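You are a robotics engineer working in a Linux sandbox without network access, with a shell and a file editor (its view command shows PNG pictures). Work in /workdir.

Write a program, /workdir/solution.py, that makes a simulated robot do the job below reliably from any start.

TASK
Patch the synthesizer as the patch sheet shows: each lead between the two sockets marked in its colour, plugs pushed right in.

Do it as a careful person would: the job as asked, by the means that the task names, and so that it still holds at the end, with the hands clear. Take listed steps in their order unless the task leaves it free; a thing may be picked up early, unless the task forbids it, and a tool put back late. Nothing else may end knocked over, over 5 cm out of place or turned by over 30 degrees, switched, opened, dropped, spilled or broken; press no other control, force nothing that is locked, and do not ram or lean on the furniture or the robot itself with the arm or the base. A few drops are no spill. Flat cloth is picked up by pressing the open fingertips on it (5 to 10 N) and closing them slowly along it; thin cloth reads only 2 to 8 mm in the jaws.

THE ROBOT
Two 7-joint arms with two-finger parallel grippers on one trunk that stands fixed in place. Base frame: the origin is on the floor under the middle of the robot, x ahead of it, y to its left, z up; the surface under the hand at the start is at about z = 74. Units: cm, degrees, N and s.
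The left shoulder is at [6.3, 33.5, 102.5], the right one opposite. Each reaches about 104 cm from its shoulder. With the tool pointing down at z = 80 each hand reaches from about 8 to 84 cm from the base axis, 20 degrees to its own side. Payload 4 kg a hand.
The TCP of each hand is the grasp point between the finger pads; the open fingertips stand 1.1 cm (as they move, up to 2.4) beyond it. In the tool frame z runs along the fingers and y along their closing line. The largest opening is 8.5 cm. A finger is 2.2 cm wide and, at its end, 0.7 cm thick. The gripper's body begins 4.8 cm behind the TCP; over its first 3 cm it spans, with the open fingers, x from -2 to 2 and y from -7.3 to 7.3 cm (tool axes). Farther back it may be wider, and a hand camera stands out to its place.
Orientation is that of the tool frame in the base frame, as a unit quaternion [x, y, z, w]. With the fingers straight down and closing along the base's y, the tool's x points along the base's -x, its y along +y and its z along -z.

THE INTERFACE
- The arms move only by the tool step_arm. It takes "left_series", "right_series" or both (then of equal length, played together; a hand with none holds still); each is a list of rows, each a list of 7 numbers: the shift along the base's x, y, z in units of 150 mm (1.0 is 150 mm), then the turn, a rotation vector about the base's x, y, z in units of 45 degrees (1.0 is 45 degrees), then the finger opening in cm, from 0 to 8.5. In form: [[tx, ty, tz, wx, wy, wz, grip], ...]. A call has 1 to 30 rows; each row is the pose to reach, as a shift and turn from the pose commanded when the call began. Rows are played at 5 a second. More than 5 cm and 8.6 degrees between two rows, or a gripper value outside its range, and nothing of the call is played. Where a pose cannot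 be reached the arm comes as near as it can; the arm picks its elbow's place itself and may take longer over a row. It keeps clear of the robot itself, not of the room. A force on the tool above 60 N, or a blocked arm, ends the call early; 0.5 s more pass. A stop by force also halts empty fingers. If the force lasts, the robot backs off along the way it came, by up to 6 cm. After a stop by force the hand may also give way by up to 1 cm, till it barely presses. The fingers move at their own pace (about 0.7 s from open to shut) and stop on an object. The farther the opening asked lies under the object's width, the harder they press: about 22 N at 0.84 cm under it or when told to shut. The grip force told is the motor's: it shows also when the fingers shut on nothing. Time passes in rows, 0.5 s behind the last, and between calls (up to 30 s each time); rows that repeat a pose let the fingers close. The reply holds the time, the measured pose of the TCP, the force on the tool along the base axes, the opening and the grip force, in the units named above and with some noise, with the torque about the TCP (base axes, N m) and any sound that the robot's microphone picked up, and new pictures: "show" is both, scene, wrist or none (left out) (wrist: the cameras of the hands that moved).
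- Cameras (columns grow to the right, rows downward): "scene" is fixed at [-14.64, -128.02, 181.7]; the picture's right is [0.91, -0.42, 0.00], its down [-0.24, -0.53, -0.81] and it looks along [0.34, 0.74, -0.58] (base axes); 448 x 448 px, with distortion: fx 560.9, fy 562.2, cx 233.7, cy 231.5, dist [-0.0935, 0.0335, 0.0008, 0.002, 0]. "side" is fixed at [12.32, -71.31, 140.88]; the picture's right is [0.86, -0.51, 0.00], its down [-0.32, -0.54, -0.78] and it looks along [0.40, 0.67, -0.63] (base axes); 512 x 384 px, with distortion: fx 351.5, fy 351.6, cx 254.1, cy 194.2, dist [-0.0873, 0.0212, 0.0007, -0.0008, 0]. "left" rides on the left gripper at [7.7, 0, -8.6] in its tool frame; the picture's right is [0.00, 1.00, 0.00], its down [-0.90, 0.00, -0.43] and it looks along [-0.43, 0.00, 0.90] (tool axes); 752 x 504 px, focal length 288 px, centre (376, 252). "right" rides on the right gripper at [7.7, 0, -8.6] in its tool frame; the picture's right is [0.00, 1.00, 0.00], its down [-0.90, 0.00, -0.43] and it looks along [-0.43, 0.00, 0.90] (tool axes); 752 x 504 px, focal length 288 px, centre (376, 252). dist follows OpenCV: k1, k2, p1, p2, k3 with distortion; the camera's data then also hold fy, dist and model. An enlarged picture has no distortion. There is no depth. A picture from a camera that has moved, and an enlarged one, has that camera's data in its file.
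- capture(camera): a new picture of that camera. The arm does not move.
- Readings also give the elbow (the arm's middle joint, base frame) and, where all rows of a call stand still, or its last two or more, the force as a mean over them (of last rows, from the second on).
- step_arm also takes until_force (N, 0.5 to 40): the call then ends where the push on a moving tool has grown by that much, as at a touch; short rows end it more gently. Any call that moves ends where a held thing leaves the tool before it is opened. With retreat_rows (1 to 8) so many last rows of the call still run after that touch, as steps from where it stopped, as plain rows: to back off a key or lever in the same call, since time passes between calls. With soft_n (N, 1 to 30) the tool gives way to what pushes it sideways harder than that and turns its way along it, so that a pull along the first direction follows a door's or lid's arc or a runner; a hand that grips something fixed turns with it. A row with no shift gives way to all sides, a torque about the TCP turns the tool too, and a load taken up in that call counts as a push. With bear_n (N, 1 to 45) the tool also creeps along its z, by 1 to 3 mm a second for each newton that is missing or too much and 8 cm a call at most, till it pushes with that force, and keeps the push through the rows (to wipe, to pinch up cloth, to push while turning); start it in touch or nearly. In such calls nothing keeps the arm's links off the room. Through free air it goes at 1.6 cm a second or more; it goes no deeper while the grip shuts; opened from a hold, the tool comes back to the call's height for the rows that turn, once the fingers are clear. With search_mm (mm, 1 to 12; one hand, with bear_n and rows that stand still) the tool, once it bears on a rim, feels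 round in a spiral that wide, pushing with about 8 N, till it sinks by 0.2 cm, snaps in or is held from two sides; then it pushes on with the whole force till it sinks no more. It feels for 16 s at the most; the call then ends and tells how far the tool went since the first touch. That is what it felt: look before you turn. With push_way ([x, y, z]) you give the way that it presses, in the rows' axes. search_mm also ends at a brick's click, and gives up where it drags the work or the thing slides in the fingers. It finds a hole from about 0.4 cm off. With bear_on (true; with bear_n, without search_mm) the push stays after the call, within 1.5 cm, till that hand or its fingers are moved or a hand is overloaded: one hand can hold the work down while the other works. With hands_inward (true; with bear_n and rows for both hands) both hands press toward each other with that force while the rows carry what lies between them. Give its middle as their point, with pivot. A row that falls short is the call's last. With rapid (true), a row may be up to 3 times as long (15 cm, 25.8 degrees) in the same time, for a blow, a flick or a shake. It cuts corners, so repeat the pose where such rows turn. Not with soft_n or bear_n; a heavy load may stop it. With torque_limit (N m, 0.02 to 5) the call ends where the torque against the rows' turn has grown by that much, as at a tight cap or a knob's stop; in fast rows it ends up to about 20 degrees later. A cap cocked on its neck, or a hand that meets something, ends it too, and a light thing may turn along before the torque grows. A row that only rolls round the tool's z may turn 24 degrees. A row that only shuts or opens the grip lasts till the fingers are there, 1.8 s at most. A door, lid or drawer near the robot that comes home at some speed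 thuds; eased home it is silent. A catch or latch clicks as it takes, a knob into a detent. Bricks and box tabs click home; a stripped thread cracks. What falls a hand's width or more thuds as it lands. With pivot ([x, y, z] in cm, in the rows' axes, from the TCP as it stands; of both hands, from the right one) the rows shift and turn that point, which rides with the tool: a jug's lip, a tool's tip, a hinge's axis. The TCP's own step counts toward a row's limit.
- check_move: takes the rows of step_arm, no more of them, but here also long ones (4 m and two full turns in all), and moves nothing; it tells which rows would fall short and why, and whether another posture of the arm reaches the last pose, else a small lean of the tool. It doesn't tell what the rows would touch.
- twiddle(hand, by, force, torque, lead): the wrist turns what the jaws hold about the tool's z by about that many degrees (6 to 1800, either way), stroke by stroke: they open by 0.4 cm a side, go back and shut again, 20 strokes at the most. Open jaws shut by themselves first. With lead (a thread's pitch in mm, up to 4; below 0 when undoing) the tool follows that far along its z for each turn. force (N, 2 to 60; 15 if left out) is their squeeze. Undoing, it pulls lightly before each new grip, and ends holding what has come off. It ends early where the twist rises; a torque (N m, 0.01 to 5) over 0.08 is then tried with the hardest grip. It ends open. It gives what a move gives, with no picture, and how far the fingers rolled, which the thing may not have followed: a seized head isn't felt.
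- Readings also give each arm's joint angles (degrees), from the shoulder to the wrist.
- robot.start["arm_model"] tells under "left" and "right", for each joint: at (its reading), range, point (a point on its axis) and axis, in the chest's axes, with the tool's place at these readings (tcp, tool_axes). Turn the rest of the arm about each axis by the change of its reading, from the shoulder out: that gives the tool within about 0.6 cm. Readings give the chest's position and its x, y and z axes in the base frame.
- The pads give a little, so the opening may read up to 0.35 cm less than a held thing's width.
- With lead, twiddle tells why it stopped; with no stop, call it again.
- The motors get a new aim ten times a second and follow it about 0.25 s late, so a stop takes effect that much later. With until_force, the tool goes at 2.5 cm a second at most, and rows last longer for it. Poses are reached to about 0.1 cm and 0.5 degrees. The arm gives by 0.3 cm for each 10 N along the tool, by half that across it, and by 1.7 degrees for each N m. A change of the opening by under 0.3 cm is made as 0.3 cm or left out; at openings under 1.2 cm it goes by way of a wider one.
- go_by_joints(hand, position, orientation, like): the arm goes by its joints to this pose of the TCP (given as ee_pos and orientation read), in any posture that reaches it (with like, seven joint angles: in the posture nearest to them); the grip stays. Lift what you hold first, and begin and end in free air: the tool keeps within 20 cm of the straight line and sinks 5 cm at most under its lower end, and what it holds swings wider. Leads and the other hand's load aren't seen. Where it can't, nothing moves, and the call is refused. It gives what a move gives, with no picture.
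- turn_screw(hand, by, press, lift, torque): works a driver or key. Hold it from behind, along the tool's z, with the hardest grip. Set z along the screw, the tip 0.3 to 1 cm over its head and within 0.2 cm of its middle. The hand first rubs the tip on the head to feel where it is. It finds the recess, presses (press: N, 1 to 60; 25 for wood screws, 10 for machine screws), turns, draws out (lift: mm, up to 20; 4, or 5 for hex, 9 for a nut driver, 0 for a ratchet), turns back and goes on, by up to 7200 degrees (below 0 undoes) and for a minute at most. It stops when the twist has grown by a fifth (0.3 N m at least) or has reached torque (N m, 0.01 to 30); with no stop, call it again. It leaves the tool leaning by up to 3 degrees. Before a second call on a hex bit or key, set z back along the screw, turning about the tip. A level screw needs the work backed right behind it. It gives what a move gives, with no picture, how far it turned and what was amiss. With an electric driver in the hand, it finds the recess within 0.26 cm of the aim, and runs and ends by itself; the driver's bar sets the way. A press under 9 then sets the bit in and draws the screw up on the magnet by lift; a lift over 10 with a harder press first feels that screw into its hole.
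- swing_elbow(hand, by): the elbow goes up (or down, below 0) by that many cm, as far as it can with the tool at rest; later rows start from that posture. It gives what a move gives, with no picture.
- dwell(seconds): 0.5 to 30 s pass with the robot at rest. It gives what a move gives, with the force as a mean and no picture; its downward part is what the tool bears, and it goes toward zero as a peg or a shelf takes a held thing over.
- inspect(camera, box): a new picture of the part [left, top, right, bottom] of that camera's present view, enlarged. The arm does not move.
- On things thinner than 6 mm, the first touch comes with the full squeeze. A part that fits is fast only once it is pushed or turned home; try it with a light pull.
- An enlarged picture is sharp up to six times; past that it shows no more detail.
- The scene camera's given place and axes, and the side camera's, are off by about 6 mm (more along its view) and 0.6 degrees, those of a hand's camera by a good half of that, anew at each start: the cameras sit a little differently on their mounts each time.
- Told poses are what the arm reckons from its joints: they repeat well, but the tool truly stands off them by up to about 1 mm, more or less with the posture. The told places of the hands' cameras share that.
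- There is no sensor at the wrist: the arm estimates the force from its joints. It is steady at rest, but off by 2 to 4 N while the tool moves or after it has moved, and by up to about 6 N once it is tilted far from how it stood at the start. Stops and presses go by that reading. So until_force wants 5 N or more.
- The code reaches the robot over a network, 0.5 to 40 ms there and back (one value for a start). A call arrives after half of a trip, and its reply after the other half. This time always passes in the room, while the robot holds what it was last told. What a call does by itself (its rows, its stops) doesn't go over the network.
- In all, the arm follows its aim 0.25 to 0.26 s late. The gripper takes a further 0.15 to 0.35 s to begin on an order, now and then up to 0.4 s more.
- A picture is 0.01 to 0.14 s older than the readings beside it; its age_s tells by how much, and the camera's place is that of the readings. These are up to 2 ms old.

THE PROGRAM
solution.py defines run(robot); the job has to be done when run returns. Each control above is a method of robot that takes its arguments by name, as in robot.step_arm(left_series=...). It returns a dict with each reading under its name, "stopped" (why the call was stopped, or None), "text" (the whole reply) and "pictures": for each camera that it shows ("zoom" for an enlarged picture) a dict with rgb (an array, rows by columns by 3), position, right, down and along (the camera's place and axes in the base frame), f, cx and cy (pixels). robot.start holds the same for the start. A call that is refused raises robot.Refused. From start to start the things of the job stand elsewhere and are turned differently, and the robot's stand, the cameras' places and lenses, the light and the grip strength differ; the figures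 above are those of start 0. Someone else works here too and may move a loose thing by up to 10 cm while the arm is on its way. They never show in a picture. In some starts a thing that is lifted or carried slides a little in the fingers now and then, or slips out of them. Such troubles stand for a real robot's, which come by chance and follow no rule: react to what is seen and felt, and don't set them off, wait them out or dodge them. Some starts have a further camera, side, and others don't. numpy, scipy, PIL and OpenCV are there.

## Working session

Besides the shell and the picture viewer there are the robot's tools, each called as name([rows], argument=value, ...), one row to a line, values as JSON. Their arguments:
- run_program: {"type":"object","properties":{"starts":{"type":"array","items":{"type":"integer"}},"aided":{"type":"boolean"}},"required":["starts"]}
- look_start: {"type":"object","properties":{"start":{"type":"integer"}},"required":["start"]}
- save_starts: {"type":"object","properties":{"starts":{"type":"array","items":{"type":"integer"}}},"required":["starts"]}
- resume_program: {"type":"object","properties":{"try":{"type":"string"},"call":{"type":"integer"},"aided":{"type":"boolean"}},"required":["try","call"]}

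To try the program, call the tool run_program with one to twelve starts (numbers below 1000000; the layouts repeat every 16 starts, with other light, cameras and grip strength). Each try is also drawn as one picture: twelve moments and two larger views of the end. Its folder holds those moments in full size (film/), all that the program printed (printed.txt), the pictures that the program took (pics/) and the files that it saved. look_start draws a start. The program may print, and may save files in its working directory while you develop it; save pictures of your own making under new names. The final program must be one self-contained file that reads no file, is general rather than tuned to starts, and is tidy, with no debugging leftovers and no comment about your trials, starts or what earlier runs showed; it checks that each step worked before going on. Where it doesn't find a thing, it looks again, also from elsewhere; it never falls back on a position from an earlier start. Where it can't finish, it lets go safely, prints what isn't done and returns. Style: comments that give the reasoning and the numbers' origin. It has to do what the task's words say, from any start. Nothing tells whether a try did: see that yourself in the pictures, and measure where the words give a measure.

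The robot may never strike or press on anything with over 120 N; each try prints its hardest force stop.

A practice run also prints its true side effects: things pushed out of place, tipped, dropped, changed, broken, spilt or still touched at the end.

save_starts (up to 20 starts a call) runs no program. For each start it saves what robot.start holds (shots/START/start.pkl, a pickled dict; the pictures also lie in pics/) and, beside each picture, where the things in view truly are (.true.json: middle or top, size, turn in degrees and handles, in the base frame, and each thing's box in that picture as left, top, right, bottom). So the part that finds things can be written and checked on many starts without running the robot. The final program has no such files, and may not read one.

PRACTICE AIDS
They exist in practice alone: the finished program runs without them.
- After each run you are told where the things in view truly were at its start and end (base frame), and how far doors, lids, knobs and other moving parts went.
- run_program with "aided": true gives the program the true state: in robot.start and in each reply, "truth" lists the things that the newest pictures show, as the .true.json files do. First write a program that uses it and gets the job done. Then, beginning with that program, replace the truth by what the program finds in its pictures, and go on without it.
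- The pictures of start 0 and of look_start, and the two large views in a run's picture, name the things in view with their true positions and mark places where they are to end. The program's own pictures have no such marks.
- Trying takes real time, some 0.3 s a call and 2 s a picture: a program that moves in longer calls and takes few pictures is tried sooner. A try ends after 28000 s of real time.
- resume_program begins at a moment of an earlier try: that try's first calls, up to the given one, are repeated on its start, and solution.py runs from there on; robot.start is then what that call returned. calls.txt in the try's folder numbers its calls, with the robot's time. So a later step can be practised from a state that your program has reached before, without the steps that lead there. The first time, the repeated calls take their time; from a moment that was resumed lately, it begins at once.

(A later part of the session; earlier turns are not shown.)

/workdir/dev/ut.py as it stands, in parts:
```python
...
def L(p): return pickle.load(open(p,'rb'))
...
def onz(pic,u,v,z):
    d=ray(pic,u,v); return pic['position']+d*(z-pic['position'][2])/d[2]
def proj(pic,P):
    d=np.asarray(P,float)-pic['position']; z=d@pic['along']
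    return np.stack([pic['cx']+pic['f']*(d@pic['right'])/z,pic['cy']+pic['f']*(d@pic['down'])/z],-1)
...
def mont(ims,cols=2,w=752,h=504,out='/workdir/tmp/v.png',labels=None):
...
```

View /workdir/tmp/v.png

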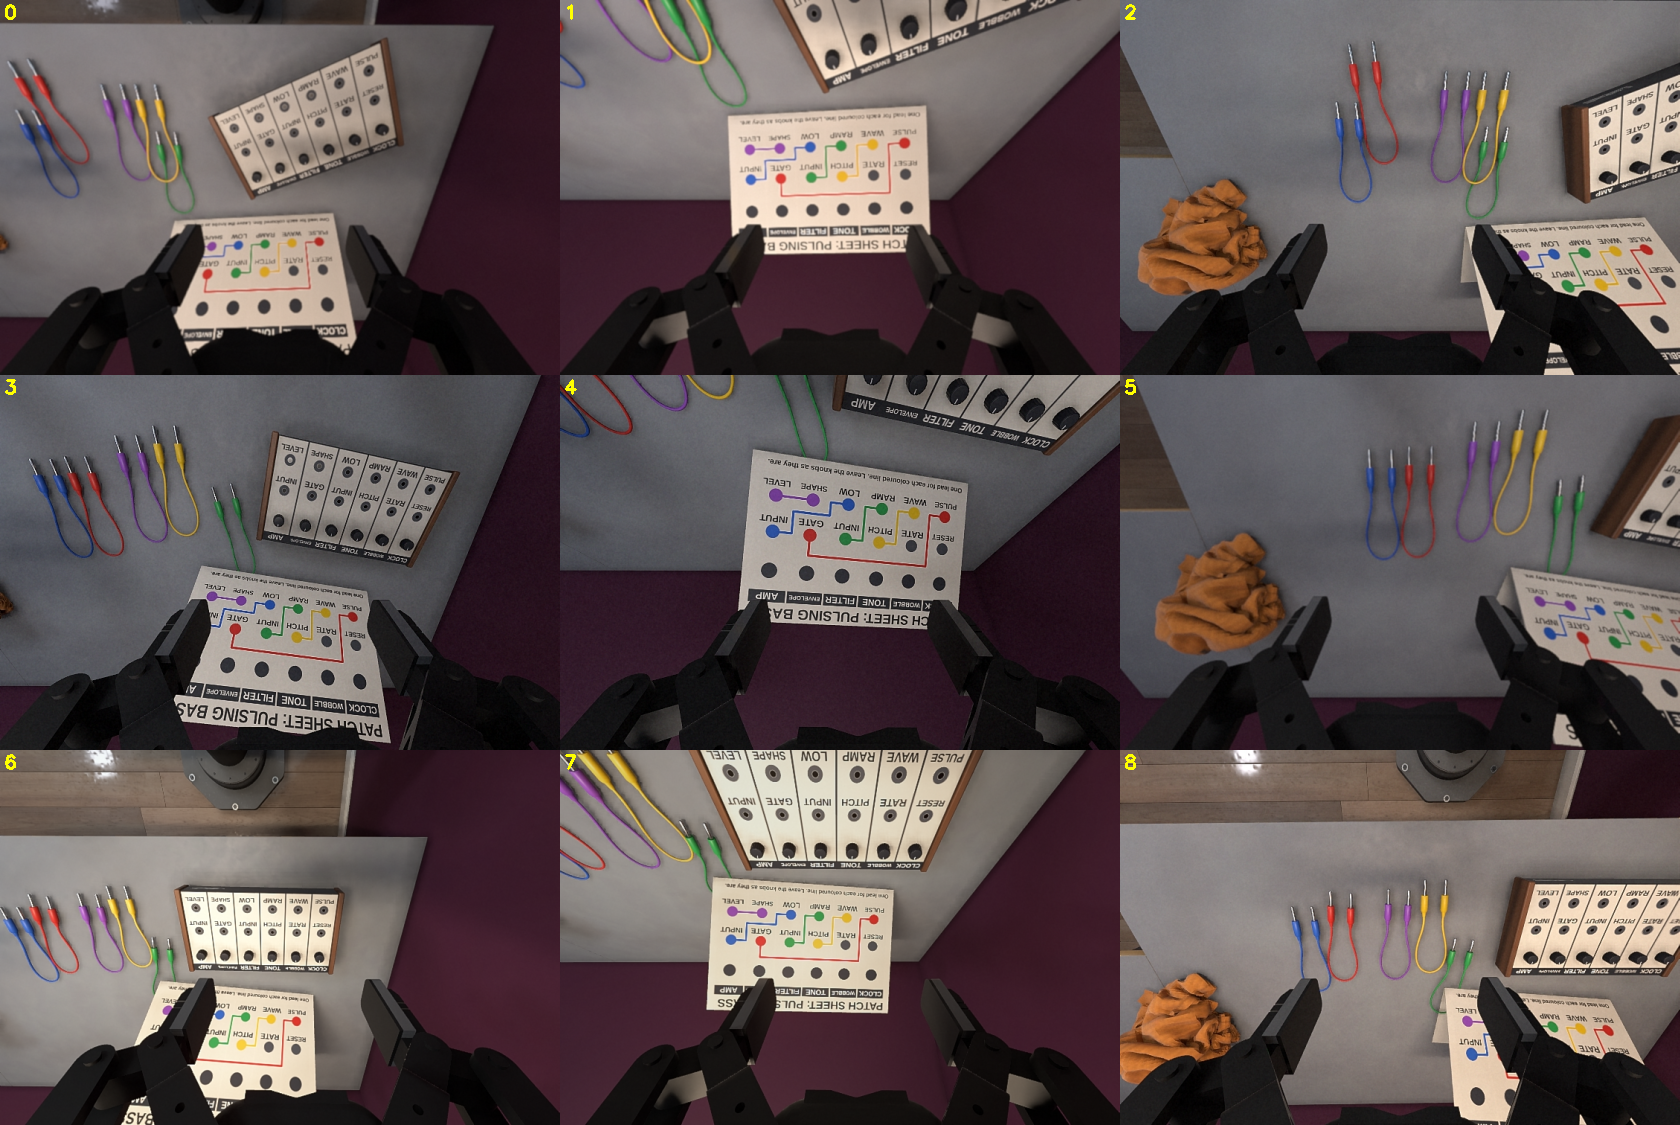

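```bash
cd /workdir/dev; python3 -c "
from ut import *
a1=L('/workdir/runs/002_start0/a0.pkl')['pic']
o=np.array([43.92,33.70,79.1]); e=np.array([36.48,8.73,79.1])-o; e/=np.linalg.norm(e); r=np.array([-e[1],e[0],0])
s=25
c,rr=np.meshgrid(np.arange(-6,32,1/s),np.arange(18,-6,-1/s))
P=o+c[...,None]*e+rr[...,None]*r
uv=proj(a1,P).astype(np.float32)
im=cv2.remap(a1['rgb'][:,:,::-1],uv[...,0],uv[...,1],cv2.INTER_CUBIC)
for x in range(-6,32,2): cv2.putText(im,str(x),((x+6)*s-4,12),0,.4,(0,255,255),1); cv2.line(im,((x+6)*s,14),((x+6)*s,24),(0,255,255))
for y in range(-6,18,2): cv2.putText(im,str(y),(0,(18-y)*s+4),0,.4,(0,255,255),1); cv2.line(im,(18,(18-y)*s),(28,(18-y)*s),(0,255,255))
cv2.imwrite('/workdir/tmp/v.png',im)
# table edges / wall
for st,pts in ((3,[(493,26),(300,25),(385,300)]),(7,[(545,-1+375),(420,640)]),(11,[(427,838),(200,837),(360,1088)])):
    p=L(f'/workdir/runs/005_start{st}/L0.pkl')['pic']
    print(st,[onz(p,u*752/560,(v%375)*752/560,74) for u,v in pts])
"
```

```text
3 [array([24.61, 60.29, 74.  ]), array([24.51, 25.51, 74.  ]), array([97.71, 56.43, 74.  ])]
7 [array([144.86, 134.09,  74.  ]), array([82.77, 63.69, 74.  ])]
11 [array([34.74, 51.44, 74.  ]), array([34.6 ,  5.84, 74.  ]), array([118.36,  51.5 ,  74.  ])]
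```

View /workdir/tmp/v.png

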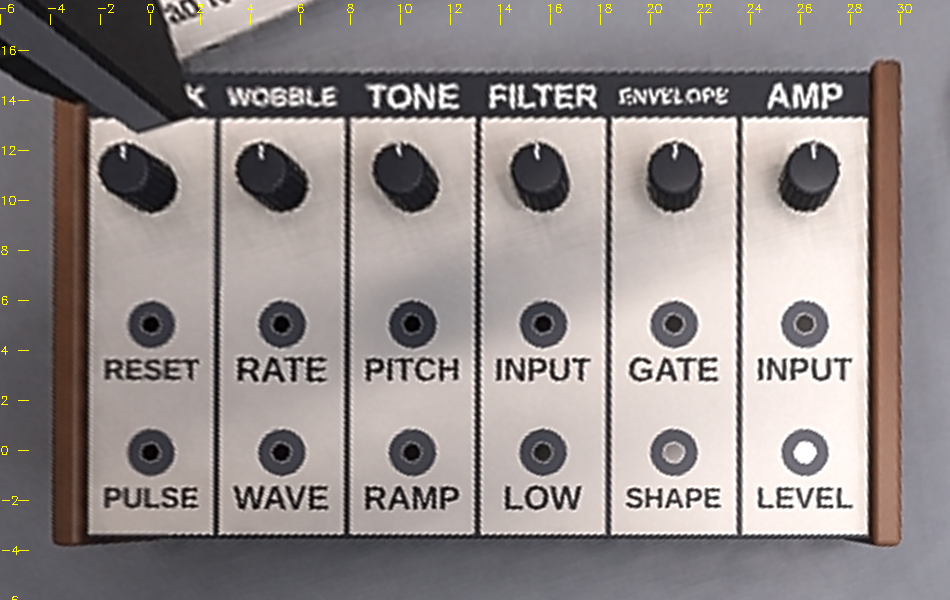

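```bash
cd /workdir/dev; cat > p1_geom.py <<'E'
import itertools

import cv2
import numpy as np
from scipy import ndimage
from scipy.optimize import least_squares
from scipy.spatial.transform import Rotation

# ---------------------------------------------------------------------------
# Sizes (cm), measured on rectified close-ups of the things themselves
# ---------------------------------------------------------------------------
TABLE_Z = 74.0              # from the task; only the first guess
PANEL_HEIGHT = 5.1          # the panel above the table
COLUMNS, COLUMN_PITCH, ROW_PITCH = 6, 5.2, 5.1
SOCKETS = [(c, r) for r in (0, 1) for c in range(COLUMNS)]   # row 0 is in front
RING_RADIUS = 0.92          # the dark ring printed round each socket
KNOB_ROW = 10.6             # the knobs behind the front row
CASE = (-3.9, 29.9, -3.8, 15.6)     # left, right, front, back, from socket (0, 0)

# A plug, along its axis from the tip: steel pin, coloured barrel, tapered tail.
PIN_END, BARREL_END, PLUG_END = 3.0, 6.2, 7.4
PIN_RADIUS, BARREL_RADIUS, CABLE_RADIUS = 0.31, 0.7, 0.2
CABLE_LENGTH = 29.0

FINGERTIP = 2.4             # nearly shut fingertips beyond the TCP (from the task)
CAMERA_PLACE = np.array([7.7, 0.0, -8.6])   # in the tool frame (from the task)

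UP = np.array([0.0, 0.0, 1.0])


class Trouble(Exception):
    """A step did not work; the caller looks again and retries."""


# ---------------------------------------------------------------------------
# Geometry
# ---------------------------------------------------------------------------
def unit(v):
    v = np.asarray(v, float)
    return v / np.linalg.norm(v)


def heading(degrees):
    return np.array([np.cos(np.radians(degrees)), np.sin(np.radians(degrees)), 0.0])


def bearing(v):
    return float(np.degrees(np.arctan2(v[1], v[0])))


def wrap(degrees, lowest=-180.0):
    return (degrees - lowest) % 360.0 + lowest


def turn(axis, degrees):
    return Rotation.from_rotvec(unit(axis) * np.radians(degrees)).as_matrix()


def angle_between(a, b):
    return float(np.degrees(np.arccos(np.clip(unit(a) @ unit(b), -1, 1))))


def attitude(yaw, lean=0.0):
    """Tool axes. Upright at yaw 0 the camera is on the robot's side; a
    positive lean tips the hand over toward its camera."""
    return turn(UP, yaw) @ turn([0, 1, 0], -lean) @ np.diag([-1.0, 1.0, -1.0])


class View:
    """A picture with its pinhole camera. `mount` is the camera's seating
    error: a shift (cm) and a turn (radians) in the camera's own axes."""

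    def __init__(self, picture, mount=np.zeros(6)):
        self.picture = picture
        self.rgb = picture["rgb"]
        self.f = picture["f"]
        self.centre = np.array([picture["cx"], picture["cy"]], float)
        told = np.column_stack([picture["right"], picture["down"], picture["along"]])
        self.position = np.asarray(picture["position"], float) + told @ mount[:3]
        self.axes = told @ Rotation.from_rotvec(mount[3:]).as_matrix()

    def project(self, points):
        local = (np.asarray(points, float) - self.position) @ self.axes
        # Points behind the camera are thrown far outside the picture.
        return self.centre + self.f * local[..., :2] / np.maximum(local[..., 2:], 1e-2)

    def ray(self, pixel):
        flat = (np.asarray(pixel, float) - self.centre) / self.f
        return np.concatenate([flat, np.ones_like(flat[..., :1])], -1) @ self.axes.T

    def on_level(self, pixel, z):
        ray = self.ray(pixel)
        return self.position + ray * (z - self.position[2]) / ray[..., 2:]

    def shows(self, points, margin=0):
        pixel = self.project(points)
        size = np.array(self.rgb.shape[1::-1])
        return np.all((pixel >= margin) & (pixel <= size - 1 - margin), -1)

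    def sample(self, image, points, outside=0):
        """The values of `image` at a two-dimensional array of points."""
        pixel = np.clip(self.project(points), -1e4, 1e4).astype(np.float32)
        return cv2.remap(image, pixel[..., 0], pixel[..., 1], cv2.INTER_LINEAR,
                         borderMode=cv2.BORDER_CONSTANT, borderValue=outside)

    def grey(self):
        return self.rgb.astype(np.float32).mean(2)


def lattice(origin, across, along, xs, ys):
    """Points origin + x * across + y * along, one row for each y."""
    return origin + xs[None, :, None] * across + ys[:, None, None] * along


def disc(radius):
    size = 2 * int(round(radius)) + 1
    return cv2.getStructuringElement(cv2.MORPH_ELLIPSE, (size, size))


def peak(score):
    """Column and row of the highest value, refined by a parabola, and the value."""
    row, column = np.unravel_index(np.argmax(score), score.shape)
    place = np.array([column, row], float)
    for k, (line, i) in enumerate(((score[row], column), (score[:, column], row))):
        if 0 < i < len(line) - 1:
            bend = line[i - 1] - 2 * line[i] + line[i + 1]
            if bend < 0:
                place[k] += 0.5 * (line[i - 1] - line[i + 1]) / bend
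    return place, float(score[row, column])

E
cat > p2_panel.py <<'E'

# ---------------------------------------------------------------------------
# The synthesizer's panel
# ---------------------------------------------------------------------------
class Panel:
    """Where the panel lies: socket (0, 0), and the bearing from front to back."""

    def __init__(self, origin, yaw):
        self.origin = np.array(origin, float)
        self.yaw = float(yaw)
        self.back = heading(yaw)
        self.right = heading(yaw - 90)

    def point(self, right, back, up=0.0):
        return self.origin + right * self.right + back * self.back + up * UP

    def socket(self, socket):
        return self.point(socket[0] * COLUMN_PITCH, socket[1] * ROW_PITCH)

    def middle(self):
        return self.point((CASE[0] + CASE[1]) / 2, (CASE[2] + CASE[3]) / 2)

    def local(self, point):
        offset = np.asarray(point) - self.origin
        return np.stack([offset @ self.right, offset @ self.back, offset[..., 2]], -1)

    def outside(self, point):
        """Level distance from the case's outline, negative over the case."""
        local = self.local(point)
        dx = np.maximum(CASE[0] - local[..., 0], local[..., 0] - CASE[1])
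        dy = np.maximum(CASE[2] - local[..., 1], local[..., 1] - CASE[3])
        return np.where((dx > 0) & (dy > 0), np.hypot(dx, dy), np.maximum(dx, dy))


def panel_pattern(scale):
    """The panel's dark print and knobs, drawn at `scale` pixels per cm."""
    xs = np.arange(-2.4, 28.4, 1 / scale)
    ys = np.arange(-3.1, 14.8, 1 / scale)
    x, y = np.meshgrid(xs, ys)
    across = (x + COLUMN_PITCH / 2) % COLUMN_PITCH - COLUMN_PITCH / 2
    dark = np.zeros(x.shape, np.float32)
    for row in (0.0, ROW_PITCH):
        dark[(abs(y - row + 1.8) < 0.4) & (abs(across) < 1.7)] = 0.45    # label
        dark[np.hypot(across, y - row) < RING_RADIUS] = 1
    dark[np.hypot(across, y - KNOB_ROW) < 1.15] = 1
    dark[abs(across) > COLUMN_PITCH / 2 - 0.15] = 0.7                    # dividing line
    dark[y > 13.3] = 0.7                                                 # name strip
    return cv2.GaussianBlur(dark, (0, 0), 0.25 * scale), xs[0], ys[0]


def match_panel(view, z, near, reach, yaws):
    """The best placing of the whole pattern within `reach` of `near`. Matching
    the whole print, not single rings, keeps the columns apart even when most
    sockets are hidden by plugs."""
    scale = 3
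    pattern, x0, y0 = panel_pattern(scale)
    steps = np.arange(-reach - 19, reach + 19, 1 / scale)
    centre = np.array([near[0], near[1], z])
    # Coloured plugs count as bright in their strongest channel, so they leave
    # little trace. Darkness is taken against the bright surround, so shadows
    # and the light's level drop out.
    bright = view.rgb.max(2).astype(np.float32)
    distance = np.linalg.norm(centre - view.position)
    bright = cv2.GaussianBlur(bright, (0, 0), max(0.5, 0.4 * view.f / distance / scale))
    flat = view.sample(bright, lattice(centre, heading(0), heading(90), steps, steps))
    surround = cv2.morphologyEx(flat, cv2.MORPH_CLOSE, disc(1.8 * scale))
    darkness = cv2.GaussianBlur((surround - flat) / (surround + 15), (0, 0), 0.2 * scale)
    best = (-1.0, None)
    for yaw in yaws:
        axes = Panel(centre, yaw)
        grid = (lattice(0, axes.right, axes.back, steps, steps)[..., :2] - steps[0]) * scale
        grid = grid.astype(np.float32)
        turned = cv2.remap(darkness, grid[..., 0], grid[..., 1], cv2.INTER_LINEAR)
        # A faint chequer keeps the normalised score from blowing up on bare table.
        turned += 0.05 * (np.indices(turned.shape).sum(0) % 2).astype(np.float32)
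        place, score = peak(cv2.matchTemplate(turned, pattern, cv2.TM_CCOEFF_NORMED))
        if score > best[0]:
            right, back = steps[0] + place / scale - (x0, y0)
            best = (score, Panel(axes.point(right, back), yaw))
    return best


def find_ring(view, guess, reach=0.6):
    """The pixel of a socket's centre near the point `guess`, or None. Only the
    ring's outer edge is used, as the hole shines white from some angles."""
    if not view.shows(guess, 8):
        return None
    scale, outer = 25, RING_RADIUS + 0.35
    steps = np.arange(-round(outer * scale), round(outer * scale) + 1) / scale
    radius = np.hypot(*np.meshgrid(steps, steps)).astype(np.float32)
    pattern = np.tanh((radius - RING_RADIUS) / 0.1)
    mask = ((radius > 0.58) & (radius < outer)).astype(np.float32)
    margin = round(reach * scale)
    wide = np.arange(-margin - len(steps) // 2, margin + len(steps) // 2 + 1) / scale
    patch = view.sample(view.grey(), lattice(guess, heading(0), heading(90), wide, wide))
    score = np.nan_to_num(cv2.matchTemplate(patch, pattern, cv2.TM_CCOEFF_NORMED, mask=mask),
                          posinf=0, neginf=0)
    place, fit = peak(score)
    offset = (place - margin) / scale
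    if fit < 0.88 or abs(offset).max() > reach - 1 / scale:
        return None
    return view.project(guess + np.append(offset, 0))


def find_rings(view, panel, reach=0.6):
    rings = {socket: find_ring(view, panel.socket(socket), reach) for socket in SOCKETS}
    return {socket: pixel for socket, pixel in rings.items() if pixel is not None}


def find_panel(view, z, earlier=None):
    """The panel and the pixels of its bare sockets, or (None, {})."""
    if earlier is None:
        score, panel = match_panel(view, z, (48, 15), 32, np.arange(-60, 61, 4))
    else:   # someone may have moved it by 10 cm
        score, panel = match_panel(view, z, earlier.middle(), 12,
                                   earlier.yaw + np.arange(-32, 33, 4))
    score, panel = match_panel(view, z, panel.middle(), 1.5, panel.yaw + np.arange(-4, 4.1, 0.5))
    if score < 0.5:
        return None, {}
    rings = find_rings(view, panel, 0.9)
    panel.score = score
    if not rings:
        return panel, rings
    seen = view.on_level(np.array(list(rings.values())), z)

    def misfit(x):
        trial = Panel([x[0], x[1], z], x[2])
        gaps = np.array([trial.socket(socket) for socket in rings]) - seen
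        # The pattern's yaw (good to a degree) steadies a fit to one or two rings.
        return np.append(gaps[:, :2].ravel(), 0.05 * (x[2] - panel.yaw))

    x = least_squares(misfit, [*panel.origin[:2], panel.yaw], loss="soft_l1", f_scale=0.1).x
    out = Panel([x[0], x[1], z], x[2])
    out.score = score
    return out, rings


def calibrate(sightings, panel):
    """One camera's seating error and the panel's true place, from pictures of
    the rings taken at different attitudes; also the misfit in pixels."""
    def misfit(x):
        trial = Panel(x[6:9], x[9])
        gaps = [View(picture, x[:6]).project([trial.socket(s) for s in rings])
                - np.array(list(rings.values())) for picture, rings in sightings]
        # The task gives the seating error as some 0.35 cm and 0.35 degrees.
        return np.concatenate([np.concatenate(gaps).ravel() / 0.5,
                               x[:3] / 0.35, x[3:6] / np.radians(0.35)])

    fit = least_squares(misfit, np.concatenate([np.zeros(6), panel.origin, [panel.yaw]]))
    pixels = 0.5 * np.sqrt(np.mean(fit.fun[:-6] ** 2))
    return fit.x[:6], Panel(fit.x[6:9], fit.x[9]), pixels

E
cat > t_panel.py <<'E'
from ut import *
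import time
exec(open('p1_geom.py').read()+open('p2_panel.py').read())
for st in (3,7,11,20):
    for names in (['L0','L2','L3','L4'],['R1','R2','R3']):
        S=[];msg=''
        for n in names:
            pic=L(f'/workdir/runs/005_start{st}/{n}.pkl')['pic']; t=time.time()
            p,rings=find_panel(View(pic),79.1)
            if p is None: msg+=f' {n}:none'; continue
            msg+=f' {n}:{p.score:.2f},{len(rings)}'; S.append((pic,rings)); pp=p
        m,p,e=calibrate(S,pp)
        print(st,msg,m[:3],np.degrees(m[3:]),p.origin,round(p.yaw,2),round(e,2),round(time.time()-t,1))
for st in range(16):
    pic=L(f'/workdir/shots/{st}/start.pkl')['pictures']['left']
    p,rings=find_panel(View(pic),79.1)
    print(st,None if p is None else (round(p.score,2),len(rings),p.origin,round(p.yaw,1),p.point(26,10.6)))
E
python3 t_panel.py
```

```text
3  L0:0.83,12 L2:0.83,12 L3:0.75,12 L4:0.81,12 [ 0.4  -0.51 -0.05] [-0.34 -0.21 -0.2 ] [31.76 37.4  79.11] 22.21 0.17 0.3
3  R1:0.67,12 R2:0.73,12 R3:0.77,12 [ 0.1  -0.03 -0.11] [-0.04 -0.25  0.25] [32.23 37.05 79.44] 21.75 0.08 0.3
7  L0:0.72,12 L2:0.73,12 L3:0.73,12 L4:0.77,12 [-0.26 -0.11  1.11] [-0.1  -0.56  0.17] [39.9  48.75 79.31] -11.2 0.23 0.3
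7  R1:0.61,12 R2:0.70,12 R3:0.73,12 [-0.02  0.13 -0.04] [ 0.07 -0.47  0.64] [40.27 48.27 79.56] -11.47 0.15 0.3
11  L0:0.79,12 L2:0.74,10 L3:0.59,8 L4:none [ 1.11 -2.28 -0.71] [ 0.74  1.72 -1.62] [44.81 33.08 78.82] 1.26 0.74 0.2
11  R1:0.59,12 R2:0.60,11 R3:none [-0.07  0.38  0.37] [0.06 0.18 0.22] [47.79 29.78 80.1 ] -0.73 0.08 0.2
20  L0:0.82,12 L2:0.82,12 L3:0.76,12 L4:0.79,12 [ 0.35 -0.33  0.39] [-0.06 -0.74  0.78] [43.08 39.4  79.16] -20.56 0.33 0.3
20  R1:0.73,12 R2:0.75,12 R3:0.81,12 [-0.11  0.19 -0.16] [ 0.09  0.5  -0.72] [42.56 38.9  79.63] -19.22 0.17 0.3
0 (0.82, 11, array([43.87, 33.45, 79.1 ]), -16.7, array([46.56,  5.51, 79.1 ]))
1 (0.66, 6, array([34.64, 36.82, 79.1 ]), 4.0, array([47.05, 11.63, 79.1 ]))
2 (0.74, 8, array([38.36, 33.22, 79.1 ]), -10.3, array([44.14,  5.74, 79.1 ]))
3 (0.8, 12, array([32.09, 37.12, 79.1 ]), 22.1, array([51.69, 17.01, 79.1 ]))
4 (0.82, 12, array([43.67, 38.59, 79.1 ]), -20.1, array([44.69, 10.53, 79.1 ]))
5 (0.7, 12, array([26.62, 43.27, 79.1 ]), 24.3, array([46.99, 23.94, 79.1 ]))
6 (0.8, 12, array([38.63, 34.47, 79.1 ]), -5.7, array([46.59,  7.55, 79.1 ]))
7 (0.7, 12, array([39.34, 49.85, 79.1 ]), -10.9, array([44.84, 22.32, 79.1 ]))
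8 (0.73, 12, array([30.44, 35.77, 79.1 ]), 15.5, array([47.59, 13.54, 79.1 ]))
9 (0.79, 12, array([33.92, 30.28, 79.1 ]), 17.9, array([51.99,  8.79, 79.1 ]))
10 (0.72, 11, array([33.91, 44.11, 79.1 ]), 10.0, array([48.87, 20.35, 79.1 ]))
11 (0.63, 12, array([48.37, 30.59, 79.1 ]), -1.1, array([58.44,  4.39, 79.1 ]))
12 (0.68, 6, array([36.23, 30.27, 79.1 ]), -2.1, array([45.85,  3.89, 79.1 ]))
13 (0.71, 12, array([36.28, 36.03, 79.1 ]), 0.0, array([46.9 , 10.04, 79.1 ]))
14 (0.76, 10, array([41.86, 40.32, 79.1 ]), -12.7, array([46.46, 12.62, 79.1 ]))
15 (0.8, 12, array([41.1, 33.2, 79.1]), 5.2, array([54.  ,  8.25, 79.1 ]))
```

```bash
cd /workdir/dev; cat > t_col.py <<'E'
from ut import *
import collections
S=collections.defaultdict(list)
for st in range(16):
    d=L(f'/workdir/shots/{st}/start.pkl')
    for cam in ('left','right'):
        pic=d['pictures'][cam]; rgb=pic['rgb'].astype(np.float32)
        hsv=cv2.cvtColor(rgb/255,cv2.COLOR_RGB2HSV)
        grey=rgb[(hsv[...,1]<.3)&(hsv[...,2]>.25)]; w=np.median(grey/grey.mean(1,keepdims=True),0)
        S['white'].append(np.r_[w,np.median(grey)])
        h2=cv2.cvtColor(rgb/w/255,cv2.COLOR_RGB2HSV)
        for t in json.load(open(f'/workdir/shots/{st}/pics/000_{cam}.true.json'))['things']:
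            if 'plug' in t['name']:
                l,tp,r,b=t['box']
                if min(l,tp)<3 or r>748: continue
                p=h2[tp:b,l:r].reshape(-1,3); p=p[(p[:,1]>.35)&(p[:,2]>.12)]
                if len(p)>30:
                    p=p.copy(); p[:,0]=(p[:,0]+30)%360-30
                    S[t['name']].append(np.median(p,0))
        if cam=='right':
            p=h2[470:500,300:450].reshape(-1,3)
for k,v in S.items():
    v=np.array(v); print(k,len(v),np.percentile(v,[0,5,50,95,100],axis=0).T.round(2).tolist())
pic=L('/workdir/runs/005_start3/R0.pkl')['pic']; h=cv2.cvtColor(pic['rgb'].astype(np.float32)/255,cv2.COLOR_RGB2HSV)
print('cloth',h[300,100],'wall',h[480,60],'cheek',h[210,615],'floor',h[100,20])
pic=L('/workdir/runs/005_start3/L1.pkl')['pic']; h=cv2.cvtColor(pic['rgb'].astype(np.float32)/255,cv2.COLOR_RGB2HSV)
for u,v in [(750,149),(810,147),(841,146),(872,145),(904,143),(904,174),(850,195)]: print(h[int(v*752/560),int((u-560)*752/560)])
E
python3 t_col.py
```

```text
Traceback (most recent call last):
  File "/workdir/dev/t_col.py", line 14, in <module>
    l,tp,r,b=t['box']
             ~^^^^^^^
KeyError: 'box'
```

```bash
cd /workdir/dev; sed -i "s/if 'plug' in t\['name'\]:/if 'plug' in t['name'] and 'box' in t:/" t_col.py; python3 t_col.py
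```

```text
white 32 [[0.95, 0.98, 1.03, 1.07, 1.1], [0.98, 0.98, 0.99, 1.0, 1.01], [0.92, 0.93, 0.98, 1.04, 1.07], [87.0, 94.85, 115.0, 135.8, 145.0]]
red plug 46 [[1.65, 1.99, 2.5, 3.07, 3.15], [0.61, 0.65, 0.71, 0.73, 0.76], [0.46, 0.52, 0.64, 0.74, 0.84]]
blue plug 40 [[221.1, 221.33, 222.1, 223.06, 223.81], [0.62, 0.63, 0.67, 0.69, 0.69], [0.44, 0.46, 0.57, 0.69, 0.78]]
purple plug 38 [[276.57, 278.08, 280.49, 282.56, 284.32], [0.49, 0.5, 0.52, 0.53, 0.54], [0.43, 0.5, 0.57, 0.71, 0.74]]
yellow plug 34 [[43.84, 43.97, 44.95, 47.43, 50.0], [0.61, 0.67, 0.73, 0.75, 0.76], [0.57, 0.63, 0.75, 0.88, 0.9]]
green plug 47 [[128.49, 130.08, 132.7, 134.22, 134.51], [0.53, 0.54, 0.59, 0.62, 0.63], [0.38, 0.4, 0.49, 0.63, 0.65]]
cloth [23.08  0.66  0.38] wall [0.   0.   0.09] cheek [18.86  0.5   0.27] floor [220.     0.08   0.45]
[286.67   0.55   0.7 ]
[220.47   0.7    0.72]
[130.55   0.62   0.57]
[42.5   0.84  0.89]
[2.62 0.8  0.78]
[348.     0.06   0.31]
[11.03  0.39  0.88]
```

```bash
cd /workdir/dev; cat > t_prof.py <<'E'
from ut import *
exec(open('p1_geom.py').read())
a4=L('/workdir/runs/002_start0/a4.pkl')['pic']; v=View(a4)
t=v.on_level((283,678-504),74.7); e=v.on_level((288,940-504),74.7); ax=unit(e-t); n=np.cross(UP,ax)
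xs=np.arange(-.5,9,.01); ys=np.arange(-1.2,1.2,.01)
im=v.sample(v.rgb,lattice(t,ax,n,xs,ys))
ch=im[...,0].astype(float)-im[...,1:].mean(2)
for s in np.arange(2.8,8.1,.2):
    p=ch[:,int((s+.5)*100)]; print(round(s,1),round((p>p.max()*.4).sum()/200,2),int(p.max()),end=' | ')
for x in range(9): cv2.line(im,(x*100+50,0),(x*100+50,20),(255,255,0))
cv2.imwrite('/workdir/tmp/v.png',im[:,:,::-1])
print(v.position-t)
E
python3 t_prof.py
```

```text
2.8 0.2 25 | 3.0 0.32 77 | 3.2 0.72 101 | 3.4 0.72 113 | 3.6 0.72 111 | 3.8 0.72 110 | 4.0 0.72 108 | 4.2 0.71 107 | 4.4 0.71 107 | 4.6 0.71 105 | 4.8 0.7 105 | 5.0 0.71 104 | 5.2 0.71 103 | 5.4 0.7 104 | 5.6 0.69 104 | 5.8 0.69 102 | 6.0 0.7 101 | 6.2 0.68 99 | 6.4 0.64 98 | 6.6 0.55 95 | 6.8 0.44 92 | 7.0 0.4 104 | 7.2 0.36 114 | 7.4 0.34 119 | 7.6 0.3 123 | 7.8 0.22 125 | 8.0 0.2 129 | [-4.21  2.3  17.84]
```

View /workdir/tmp/v.png

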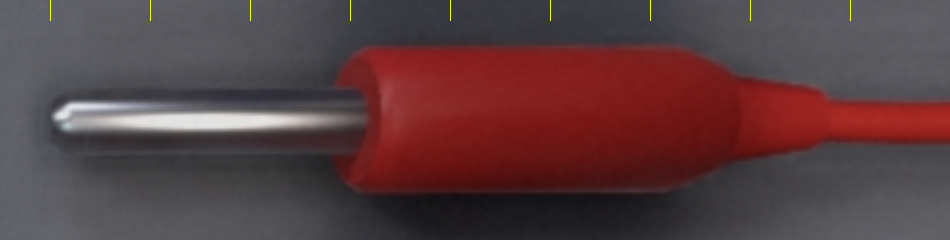

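```bash
cd /workdir/dev; cat > p3_plug.py <<'E'

# ---------------------------------------------------------------------------
# Colours and plugs
# ---------------------------------------------------------------------------
# Hue windows (degrees) after white balance, alike for print and plastic. The
# gaps leave out wood and orange cloth (15 to 30) and plum paint (310 to 340).
HUES = {"red": (-10, 11), "yellow": (35, 62), "green": (105, 165),
        "blue": (203, 243), "purple": (262, 299)}

# The coloured part's outline as two convex pieces of (distance from tip, radius).
PROFILE = ([(3.0, 0.62), (3.1, 0.70), (6.05, 0.70), (6.3, 0.60), (6.6, 0.42)],
           [(6.3, 0.46), (7.4, 0.28)])
BARREL_MIDDLE = 4.7


def colour_masks(view):
    """A mask of each lead colour. Table, panel and gripper are grey, so the
    median of the unsaturated pixels tells the camera's cast."""
    if not hasattr(view, "masks"):
        rgb = cv2.GaussianBlur(view.rgb.astype(np.float32), (0, 0), 0.7) / 255
        hsv = cv2.cvtColor(rgb, cv2.COLOR_RGB2HSV)
        grey = rgb[(hsv[..., 1] < 0.3) & (hsv[..., 2] > 0.2)]
        if len(grey) > 1000:
            rgb = rgb / np.median(grey / grey.mean(1, keepdims=True), 0)
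        hue, saturation, value = cv2.split(cv2.cvtColor(rgb, cv2.COLOR_RGB2HSV))
        chroma = saturation * value
        view.masks = {}
        for colour, (low, high) in HUES.items():
            own = chroma * ((wrap(hue, -30) > low) & (wrap(hue, -30) < high) & (saturation > 0.2))
            # Cutting at 0.4 of the chroma close by puts the edge in the same
            # place in bright light, in shadow and in a blurred picture.
            nearby = cv2.dilate(own, disc(5))
            strong = cv2.dilate(((saturation > 0.36) & (own > 0.07)).astype(np.uint8), disc(3))
            view.masks[colour] = ((own > 0.4 * nearby) & (strong > 0)).astype(np.uint8)
    return view.masks


class Plug:
    """A plug's tip and the unit vector from its tail toward its tip."""

    def __init__(self, tip, axis):
        self.tip = np.array(tip, float)
        self.axis = unit(axis)

    def at(self, distance):
        return self.tip - distance * self.axis

    def middle(self):
        return self.at(BARREL_MIDDLE)

    def into(self, position, axes):
        return Plug((self.tip - position) @ axes, self.axis @ axes)

    def out_of(self, position, axes):
        return Plug(position + axes @ self.tip, axes @ self.axis)

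    def sideways(self):
        first = unit(np.cross(self.axis, np.eye(3)[np.argmin(abs(self.axis))]))
        return first, np.cross(self.axis, first)


def outline_gap(view, plug, pixels):
    """How far pixels lie outside (+) or inside (-) the plug's outline, in cm."""
    ends = view.project([plug.at(PIN_END), plug.at(PLUG_END)])
    fan = np.linspace(0, 2 * np.pi, 32, endpoint=False)
    first, second = plug.sideways()
    circle = np.outer(np.cos(fan), first) + np.outer(np.sin(fan), second)
    along = np.arctan2(*(ends[1] - ends[0])[::-1])
    gaps = []
    for piece in PROFILE:
        points = view.project(np.concatenate([plug.at(s) + r * circle for s, r in piece]))
        hull = points[cv2.convexHull(points.astype(np.float32), returnPoints=False).ravel()]
        edges = np.roll(hull, -1, 0) - hull
        normals = edges[:, ::-1] * (1, -1) / (np.linalg.norm(edges, axis=1)[:, None] + 1e-9)
        gaps.append((pixels @ normals.T - (hull * normals).sum(1)).max(1))
    depth = (plug.middle() - view.position) @ view.axes[:, 2]
    return np.minimum(*gaps) * depth / view.f


def edge_pixels(view, colour, around, radius):
    """Points on the colour's outline within `radius` cm of the ray to `around`."""
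    mask = ndimage.binary_fill_holes(
        cv2.morphologyEx(colour_masks(view)[colour], cv2.MORPH_CLOSE, disc(1)))
    rows, columns = np.nonzero(mask[:, 1:] != mask[:, :-1])
    upright = np.column_stack([columns + 0.5, rows])
    rows, columns = np.nonzero(mask[1:] != mask[:-1])
    pixels = np.concatenate([upright, np.column_stack([columns, rows + 0.5])])
    rays = view.ray(pixels)
    rays /= np.linalg.norm(rays, axis=1)[:, None]
    return pixels[np.linalg.norm(np.cross(rays, around - view.position), axis=1) < radius]


def outline_share(view, colour, plug):
    """The share of the barrel that shows the colour, and of a band round it that does not."""
    first, second = plug.sideways()
    side = unit(np.cross(plug.axis, plug.middle() - view.position))
    mask = colour_masks(view)[colour].astype(np.float32)
    along = -np.linspace(3.4, 5.9, 12)
    inside = view.sample(mask, lattice(plug.tip, side, plug.axis, np.linspace(-.5, .5, 7), along))
    beside = view.sample(mask, lattice(plug.tip, side, plug.axis, np.array([-.95, .95]), along))
    return float(inside.mean()), float(1 - beside.mean())


def fit_plug(views, colour, guess, prior, gates=(0.6, 0.3, 0.15)):
    """Fit the outline to one or more pictures. `prior(plug)` gives further
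    misfits in standard deviations. Returns the plug and a score up to 1."""
    edges = [edge_pixels(view, colour, guess.middle(), 3.6) for view in views]
    first, second = guess.sideways()

    def plug_of(x):
        axis = unit(guess.axis + x[3] * first + x[4] * second)
        return Plug(guess.middle() + x[:3] + BARREL_MIDDLE * axis, axis)

    x = np.zeros(5)
    for gate in gates:
        near = [pixels[abs(outline_gap(view, plug_of(x), pixels)) < gate]
                for view, pixels in zip(views, edges)]
        if min(len(pixels) for pixels in near) < 20:
            return guess, 0.0
        near = [pixels[::len(pixels) // 250 + 1] for pixels in near]

        def misfit(x):
            plug = plug_of(x)
            parts = [prior(plug)]
            for view, pixels in zip(views, near):
                gaps = outline_gap(view, plug, pixels)
                # Edges far off the outline (cables, fingers) fade out. A whole
                # outline weighs like 30 independent points good to 0.03 cm.
                faded = gaps / np.sqrt(1 + (3 * gaps / gate) ** 2)
                parts.append(faded / 0.03 * np.sqrt(30 / len(pixels)))
            return np.concatenate(parts)

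        x = least_squares(misfit, x, jac=lambda x: slopes(misfit, x), max_nfev=15).x
    plug = plug_of(x)
    scores = []
    for view, pixels in zip(views, edges):
        gaps = abs(outline_gap(view, plug, pixels))
        filled, clear = outline_share(view, colour, plug)
        scores.append(filled * clear * (gaps < 0.07).sum() / max(1, (gaps < 0.25).sum()))
    return plug, min(scores)


def slopes(function, x, step=2e-3):
    """A Jacobian by steps large enough to pass over the outline's facets."""
    here = function(x)
    return np.column_stack([(function(x + step * e) - here) / step for e in np.eye(len(x))])


def lying(level, height=0.1, slope=0.03):
    """The prior for a plug that lies flat on the surface at `level`."""
    return lambda plug: np.array([(plug.middle()[2] - level - BARREL_RADIUS) / height,
                                  plug.axis[2] / slope])


def find_plugs(view, colour, level, near, reach):
    """Plugs of a colour within `reach` of `near`, taken as lying at `level`;
    a list of (score, plug). Barrels are the only thick parts of a lead."""
    scale = 10
    steps = np.arange(-reach, reach, 1 / scale)
    centre = np.array([near[0], near[1], level + BARREL_RADIUS])
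    mask = colour_masks(view)[colour].astype(np.float32)
    flat = view.sample(mask, lattice(centre, heading(0), heading(90), steps, steps)) > 0.5
    flat = cv2.morphologyEx(flat.astype(np.uint8), cv2.MORPH_CLOSE, disc(1))
    labels, count = ndimage.label(cv2.distanceTransform(flat, cv2.DIST_L2, 5) > 0.5 * scale)
    found = []
    for k in range(1, count + 1):
        rows, columns = np.nonzero(labels == k)
        if not 0.15 < len(rows) / scale ** 2 < 9:
            continue
        core = np.column_stack([steps[columns], steps[rows]])
        along = np.append(np.linalg.svd(core - core.mean(0), full_matrices=False)[2][0], 0)
        middle = centre + np.append(core.mean(0), 0)
        # The barrel's square end is the pin's; its tapered end runs into the cable.
        fits = [fit_plug([view], colour, Plug(middle + BARREL_MIDDLE * axis, axis),
                         lying(level, 0.5, 0.1), gates=(0.5, 0.2)) for axis in (along, -along)]
        plug, score = max(fits, key=lambda fit: fit[1] + 0.3 * cable_share(view, colour, fit[0]))
        if score > 0.3:
            found.append((score, plug))
    return found


def cable_share(view, colour, plug):
    """How much of the tail shows the colour, less how much of the pin does."""
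    mask = colour_masks(view)[colour].astype(np.float32)
    side = unit(np.cross(plug.axis, plug.middle() - view.position))
    across = np.linspace(-0.15, 0.15, 3)
    tail, pin = (view.sample(mask, lattice(plug.tip, side, plug.axis, across, -np.linspace(*s, 8)))
                 for s in ((6.9, 7.8), (1.4, 2.4)))
    return float(tail.max(1).mean() - pin.max(1).mean())

E
cat > t_plug.py <<'E'
from ut import *
import time
exec(open('p1_geom.py').read()+open('p2_panel.py').read()+open('p3_plug.py').read())
def truth(st):
    th={}
    for f in glob.glob(f'/workdir/shots/{st}/pics/*.true.json'):
        for t in json.load(open(f))['things']:
            if 'plug' in t['name']: th[(t['name'].split()[0],tuple(t['centre']))]=t['yaw']
    return th
for st,pic in [(s%16,L(f'/workdir/runs/005_start{s}/R0.pkl')['pic']) for s in (3,7,11,20)]+[(s,L(f'/workdir/shots/{s}/start.pkl')['pictures']['right']) for s in (0,1,2,5,8,9,12,14)]:
    v=View(pic); th=truth(st); t=time.time(); msg=''
    for c in HUES:
        for sc,p in find_plugs(v,c,74,(45,-15),35):
            k=min([k for k in th if k[0]==c],key=lambda k:np.linalg.norm(k[1]-p.at(3.7)))
            e=p.at(3.7)-k[1]; a=wrap(bearing(p.axis)-180-(th[k]%180-90))
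            msg+=f' {c[0]}{sc:.2f}({e[0]:.1f},{e[1]:.1f},{e[2]:.1f},{a:.0f})'
    print(st,round(time.time()-t,1),msg)
E
python3 t_plug.py
```

```text
3 1.8  r0.93(0.2,-0.0,-0.1,-1) r0.88(0.2,-0.0,0.2,0) y0.94(0.3,-0.2,-0.0,-1) y0.87(0.3,-0.3,0.2,-1) g0.79(0.4,-0.0,-0.7,-2) g0.78(0.4,-0.1,-0.5,-4) b0.87(0.1,0.1,0.4,-1) b0.78(0.2,-0.2,-0.2,-0) p0.86(0.3,-0.1,-0.2,-0) p0.89(0.3,-0.2,-0.1,-2) p0.34(39.5,20.2,-0.7,-143)
7 1.6  r0.83(0.0,0.1,0.7,0) r0.88(-0.0,0.1,0.3,-1) y0.89(0.1,-0.1,0.2,-3) y0.91(0.1,-0.0,-0.1,-1) g0.72(0.3,0.7,-1.0,-4) g0.77(0.1,0.4,-0.7,-6) b0.84(0.1,0.2,0.4,-0) b0.81(0.1,0.2,0.8,-1) p0.89(0.1,0.1,-0.3,-1) p0.89(0.1,0.1,-0.1,-2) p0.39(33.1,17.3,-0.4,-130) p0.61(33.3,23.3,0.3,49)
11 1.4  r0.80(0.5,-0.6,-0.4,2) r0.73(0.0,-0.1,1.1,0) y0.81(-0.1,-0.2,0.6,1) y0.81(0.0,-0.1,-0.1,-1) g0.74(0.5,0.1,-0.5,-2) g0.75(0.6,0.2,-0.6,1) b0.78(0.4,-0.5,0.2,1) b0.75(0.4,-0.5,0.2,1) p0.81(0.2,-0.3,-0.1,-1) p0.81(0.2,-0.3,-0.1,-0)
4 1.6  r0.89(0.0,0.1,0.1,-1) r0.87(0.0,0.1,-0.1,-1) y0.89(0.0,0.0,-0.1,-1) y0.92(0.0,-0.0,-0.2,-0) g0.91(0.1,0.2,-0.7,-2) g0.93(0.1,0.2,-0.7,-5) b0.83(-0.1,0.3,0.3,1) b0.83(0.0,0.1,-0.0,-2) p0.90(0.1,0.0,-0.8,-1) p0.91(0.1,0.0,-0.4,0) p0.31(33.2,10.0,0.5,10)
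0 1.6  r0.93(0.1,-0.6,0.6,-0) r0.92(0.0,-0.5,0.4,0) y0.94(0.0,-0.0,-0.2,-4) y0.94(0.1,-0.3,0.3,-5) g0.93(0.1,0.1,-0.2,-4) g0.92(0.1,0.3,-0.3,-5) b0.91(0.1,-0.6,0.5,-0) b0.95(0.0,-0.5,0.4,-0) p0.88(0.1,-0.4,0.3,-3) p0.91(0.2,-0.3,0.1,-4)
1 1.9  r0.92(-0.0,-0.1,-0.0,-0) r0.93(-0.1,-0.1,-0.1,-2) r0.36(35.7,43.9,-0.2,55) y0.97(-0.1,0.1,-0.5,-3) y0.91(-0.0,-0.1,-0.3,-4) g0.84(-0.1,1.2,-1.5,-5) g0.89(-0.1,0.8,-1.0,-7) b0.94(-0.1,0.0,-0.2,-0) b0.94(-0.0,-0.0,-0.5,0) b0.64(29.7,51.7,-1.3,61) p0.93(-0.1,0.0,-0.4,-2) p0.93(-0.1,0.0,-0.5,-3) p0.68(33.2,16.7,-0.4,-126) p0.81(33.5,23.6,-0.4,57)
2 1.8  r0.88(-0.5,-0.1,0.3,1) r0.87(-0.5,-0.2,0.7,-1) y0.95(-0.5,0.2,0.2,-5) y0.90(-0.5,0.2,0.1,-5) g0.85(-0.6,0.8,-0.3,-3) g0.88(-0.6,1.0,-0.5,-7) b0.92(-0.6,-0.2,0.2,0) b0.89(-0.6,-0.1,-0.3,-0) b0.47(37.8,58.9,0.2,-130) p0.91(-0.5,0.0,0.3,-2) p0.94(-0.5,0.1,0.2,-2) p0.34(39.3,31.0,-0.3,52)
5 1.4  r0.95(-0.4,-0.1,-0.0,1) r0.96(-0.3,-0.1,0.1,-0) y0.91(-0.5,0.1,-0.2,-1) y0.96(-0.5,0.1,-0.2,-2) g0.87(-0.5,0.7,-0.9,-2) g0.86(-0.5,1.0,-1.0,-2) b0.93(-0.2,-0.0,0.1,1) b0.93(-0.3,-0.1,-0.2,1) p0.96(-0.4,-0.0,0.1,-1) p0.95(-0.5,-0.0,-0.1,-0)
8 1.4  r0.86(0.1,-0.5,0.2,3) r0.91(0.1,-0.5,-0.0,-3) y0.93(0.1,-0.5,-0.4,-4) y0.93(0.1,-0.7,-0.1,-3) b0.71(0.3,-0.3,0.1,0) b0.54(41.7,51.8,-0.2,-152) p0.92(0.1,-0.5,-0.3,-1) p0.88(0.2,-0.6,-0.1,-2)
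9 1.3  r0.96(0.6,-0.7,-0.2,-0) r0.96(0.6,-0.7,-0.2,-1) y0.93(0.5,-0.4,-0.7,-1) y0.74(0.5,-0.9,-0.2,-3) g0.89(0.6,0.4,-1.3,-6) b0.95(0.6,-0.6,-0.3,-0) b0.94(0.6,-0.6,-0.3,-1) p0.95(0.5,-0.6,-0.5,-2) p0.95(0.5,-0.5,-0.6,-3)
12 1.7  r0.92(-0.5,0.3,0.0,-1) r0.93(-0.5,0.3,0.1,-1) y0.88(-0.6,0.4,0.0,-5) y0.89(-0.5,0.1,0.3,-5) g0.85(-0.5,0.7,-0.3,-2) g0.88(-0.5,0.6,-0.1,-1) b0.79(-0.4,0.2,0.0,1) b0.84(-0.5,0.3,-0.2,-0) b0.69(32.0,59.3,-1.0,-131) p0.88(-0.5,0.3,0.0,-1) p0.86(-0.5,0.3,-0.0,-2) p0.48(26.5,30.6,-0.7,54)
14 1.5  r0.93(0.2,0.2,0.0,0) r0.91(0.2,0.2,0.2,-1) y0.90(0.2,0.2,-0.2,-0) y0.87(0.2,0.2,-0.4,-1) g0.83(0.4,0.8,-1.2,-1) g0.79(0.4,1.1,-1.4,-3) b0.80(0.2,0.2,0.1,1) b0.84(0.3,0.2,-0.0,-1) p0.81(0.2,0.2,-0.2,-2) p0.89(0.2,0.2,-0.4,-0) p0.46(36.1,32.9,-0.2,46)
```

```bash
cd /workdir/dev; cat >> ut.py <<'E'
def overlay(G,view,colour,plugs,scale=6,half=None):
    p0=plugs[0]; c=view.project(p0.at(3.9)); d=np.linalg.norm(p0.middle()-view.position); h=half or int(4.6*view.f/d)
    us=np.arange(-h,h,2*h/420)+c[0]; vs=np.arange(-h,h,2*h/420)+c[1]; U,V=np.meshgrid(us,vs)
    im=cv2.remap(view.rgb[:,:,::-1].copy(),U.astype(np.float32),V.astype(np.float32),cv2.INTER_LINEAR)
    for q in G['edge_pixels'](view,colour,p0.middle(),3.6):
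        cv2.circle(im,tuple(((q-c+h)*420/2/h).round().astype(int).tolist()),0,(255,255,255),-1)
    for p,col in zip(plugs,[(0,0,0),(255,255,0),(0,128,255)]):
        g=G['outline_gap'](view,p,np.c_[U.ravel(),V.ravel()]).reshape(U.shape)<0
        im[cv2.morphologyEx(g.astype(np.uint8),cv2.MORPH_GRADIENT,np.ones((2,2),np.uint8))>0]=col
        cv2.circle(im,tuple(((view.project(p.at(.32))-c+h)*420/2/h).round().astype(int).tolist()),int(.32*view.f/np.linalg.norm(p.tip-view.position)*210/h),col,1)
    return im
E
cat > t2.py <<'E'
from ut import *
exec(open('p1_geom.py').read()+open('p2_panel.py').read()+open('p3_plug.py').read())
ims=[]
v=View(L('/workdir/shots/0/start.pkl')['pictures']['right'])
for c in ('yellow','green'):
    p=find_plugs(v,c,74,(45,-15),35)[0][1]; ims.append(overlay(globals(),v,c,[p]))
v=View(L('/workdir/runs/002_start0/a4.pkl')['pic'])
for c in ('red','blue'):
    s,p=find_plugs(v,c,74,(45,-35),15)[-1]; print(s,p.at(3.7),p.axis); ims.append(overlay(globals(),v,c,[p]))
mont(ims,4,420,420)
E
python3 t2.py
```

```text
0.9164785553047404 [ 43.66 -32.13  75.01] [-1.    0.04 -0.06]
0.8936170212765957 [ 41.47 -39.53  75.09] [-1.   -0.08 -0.05]
```

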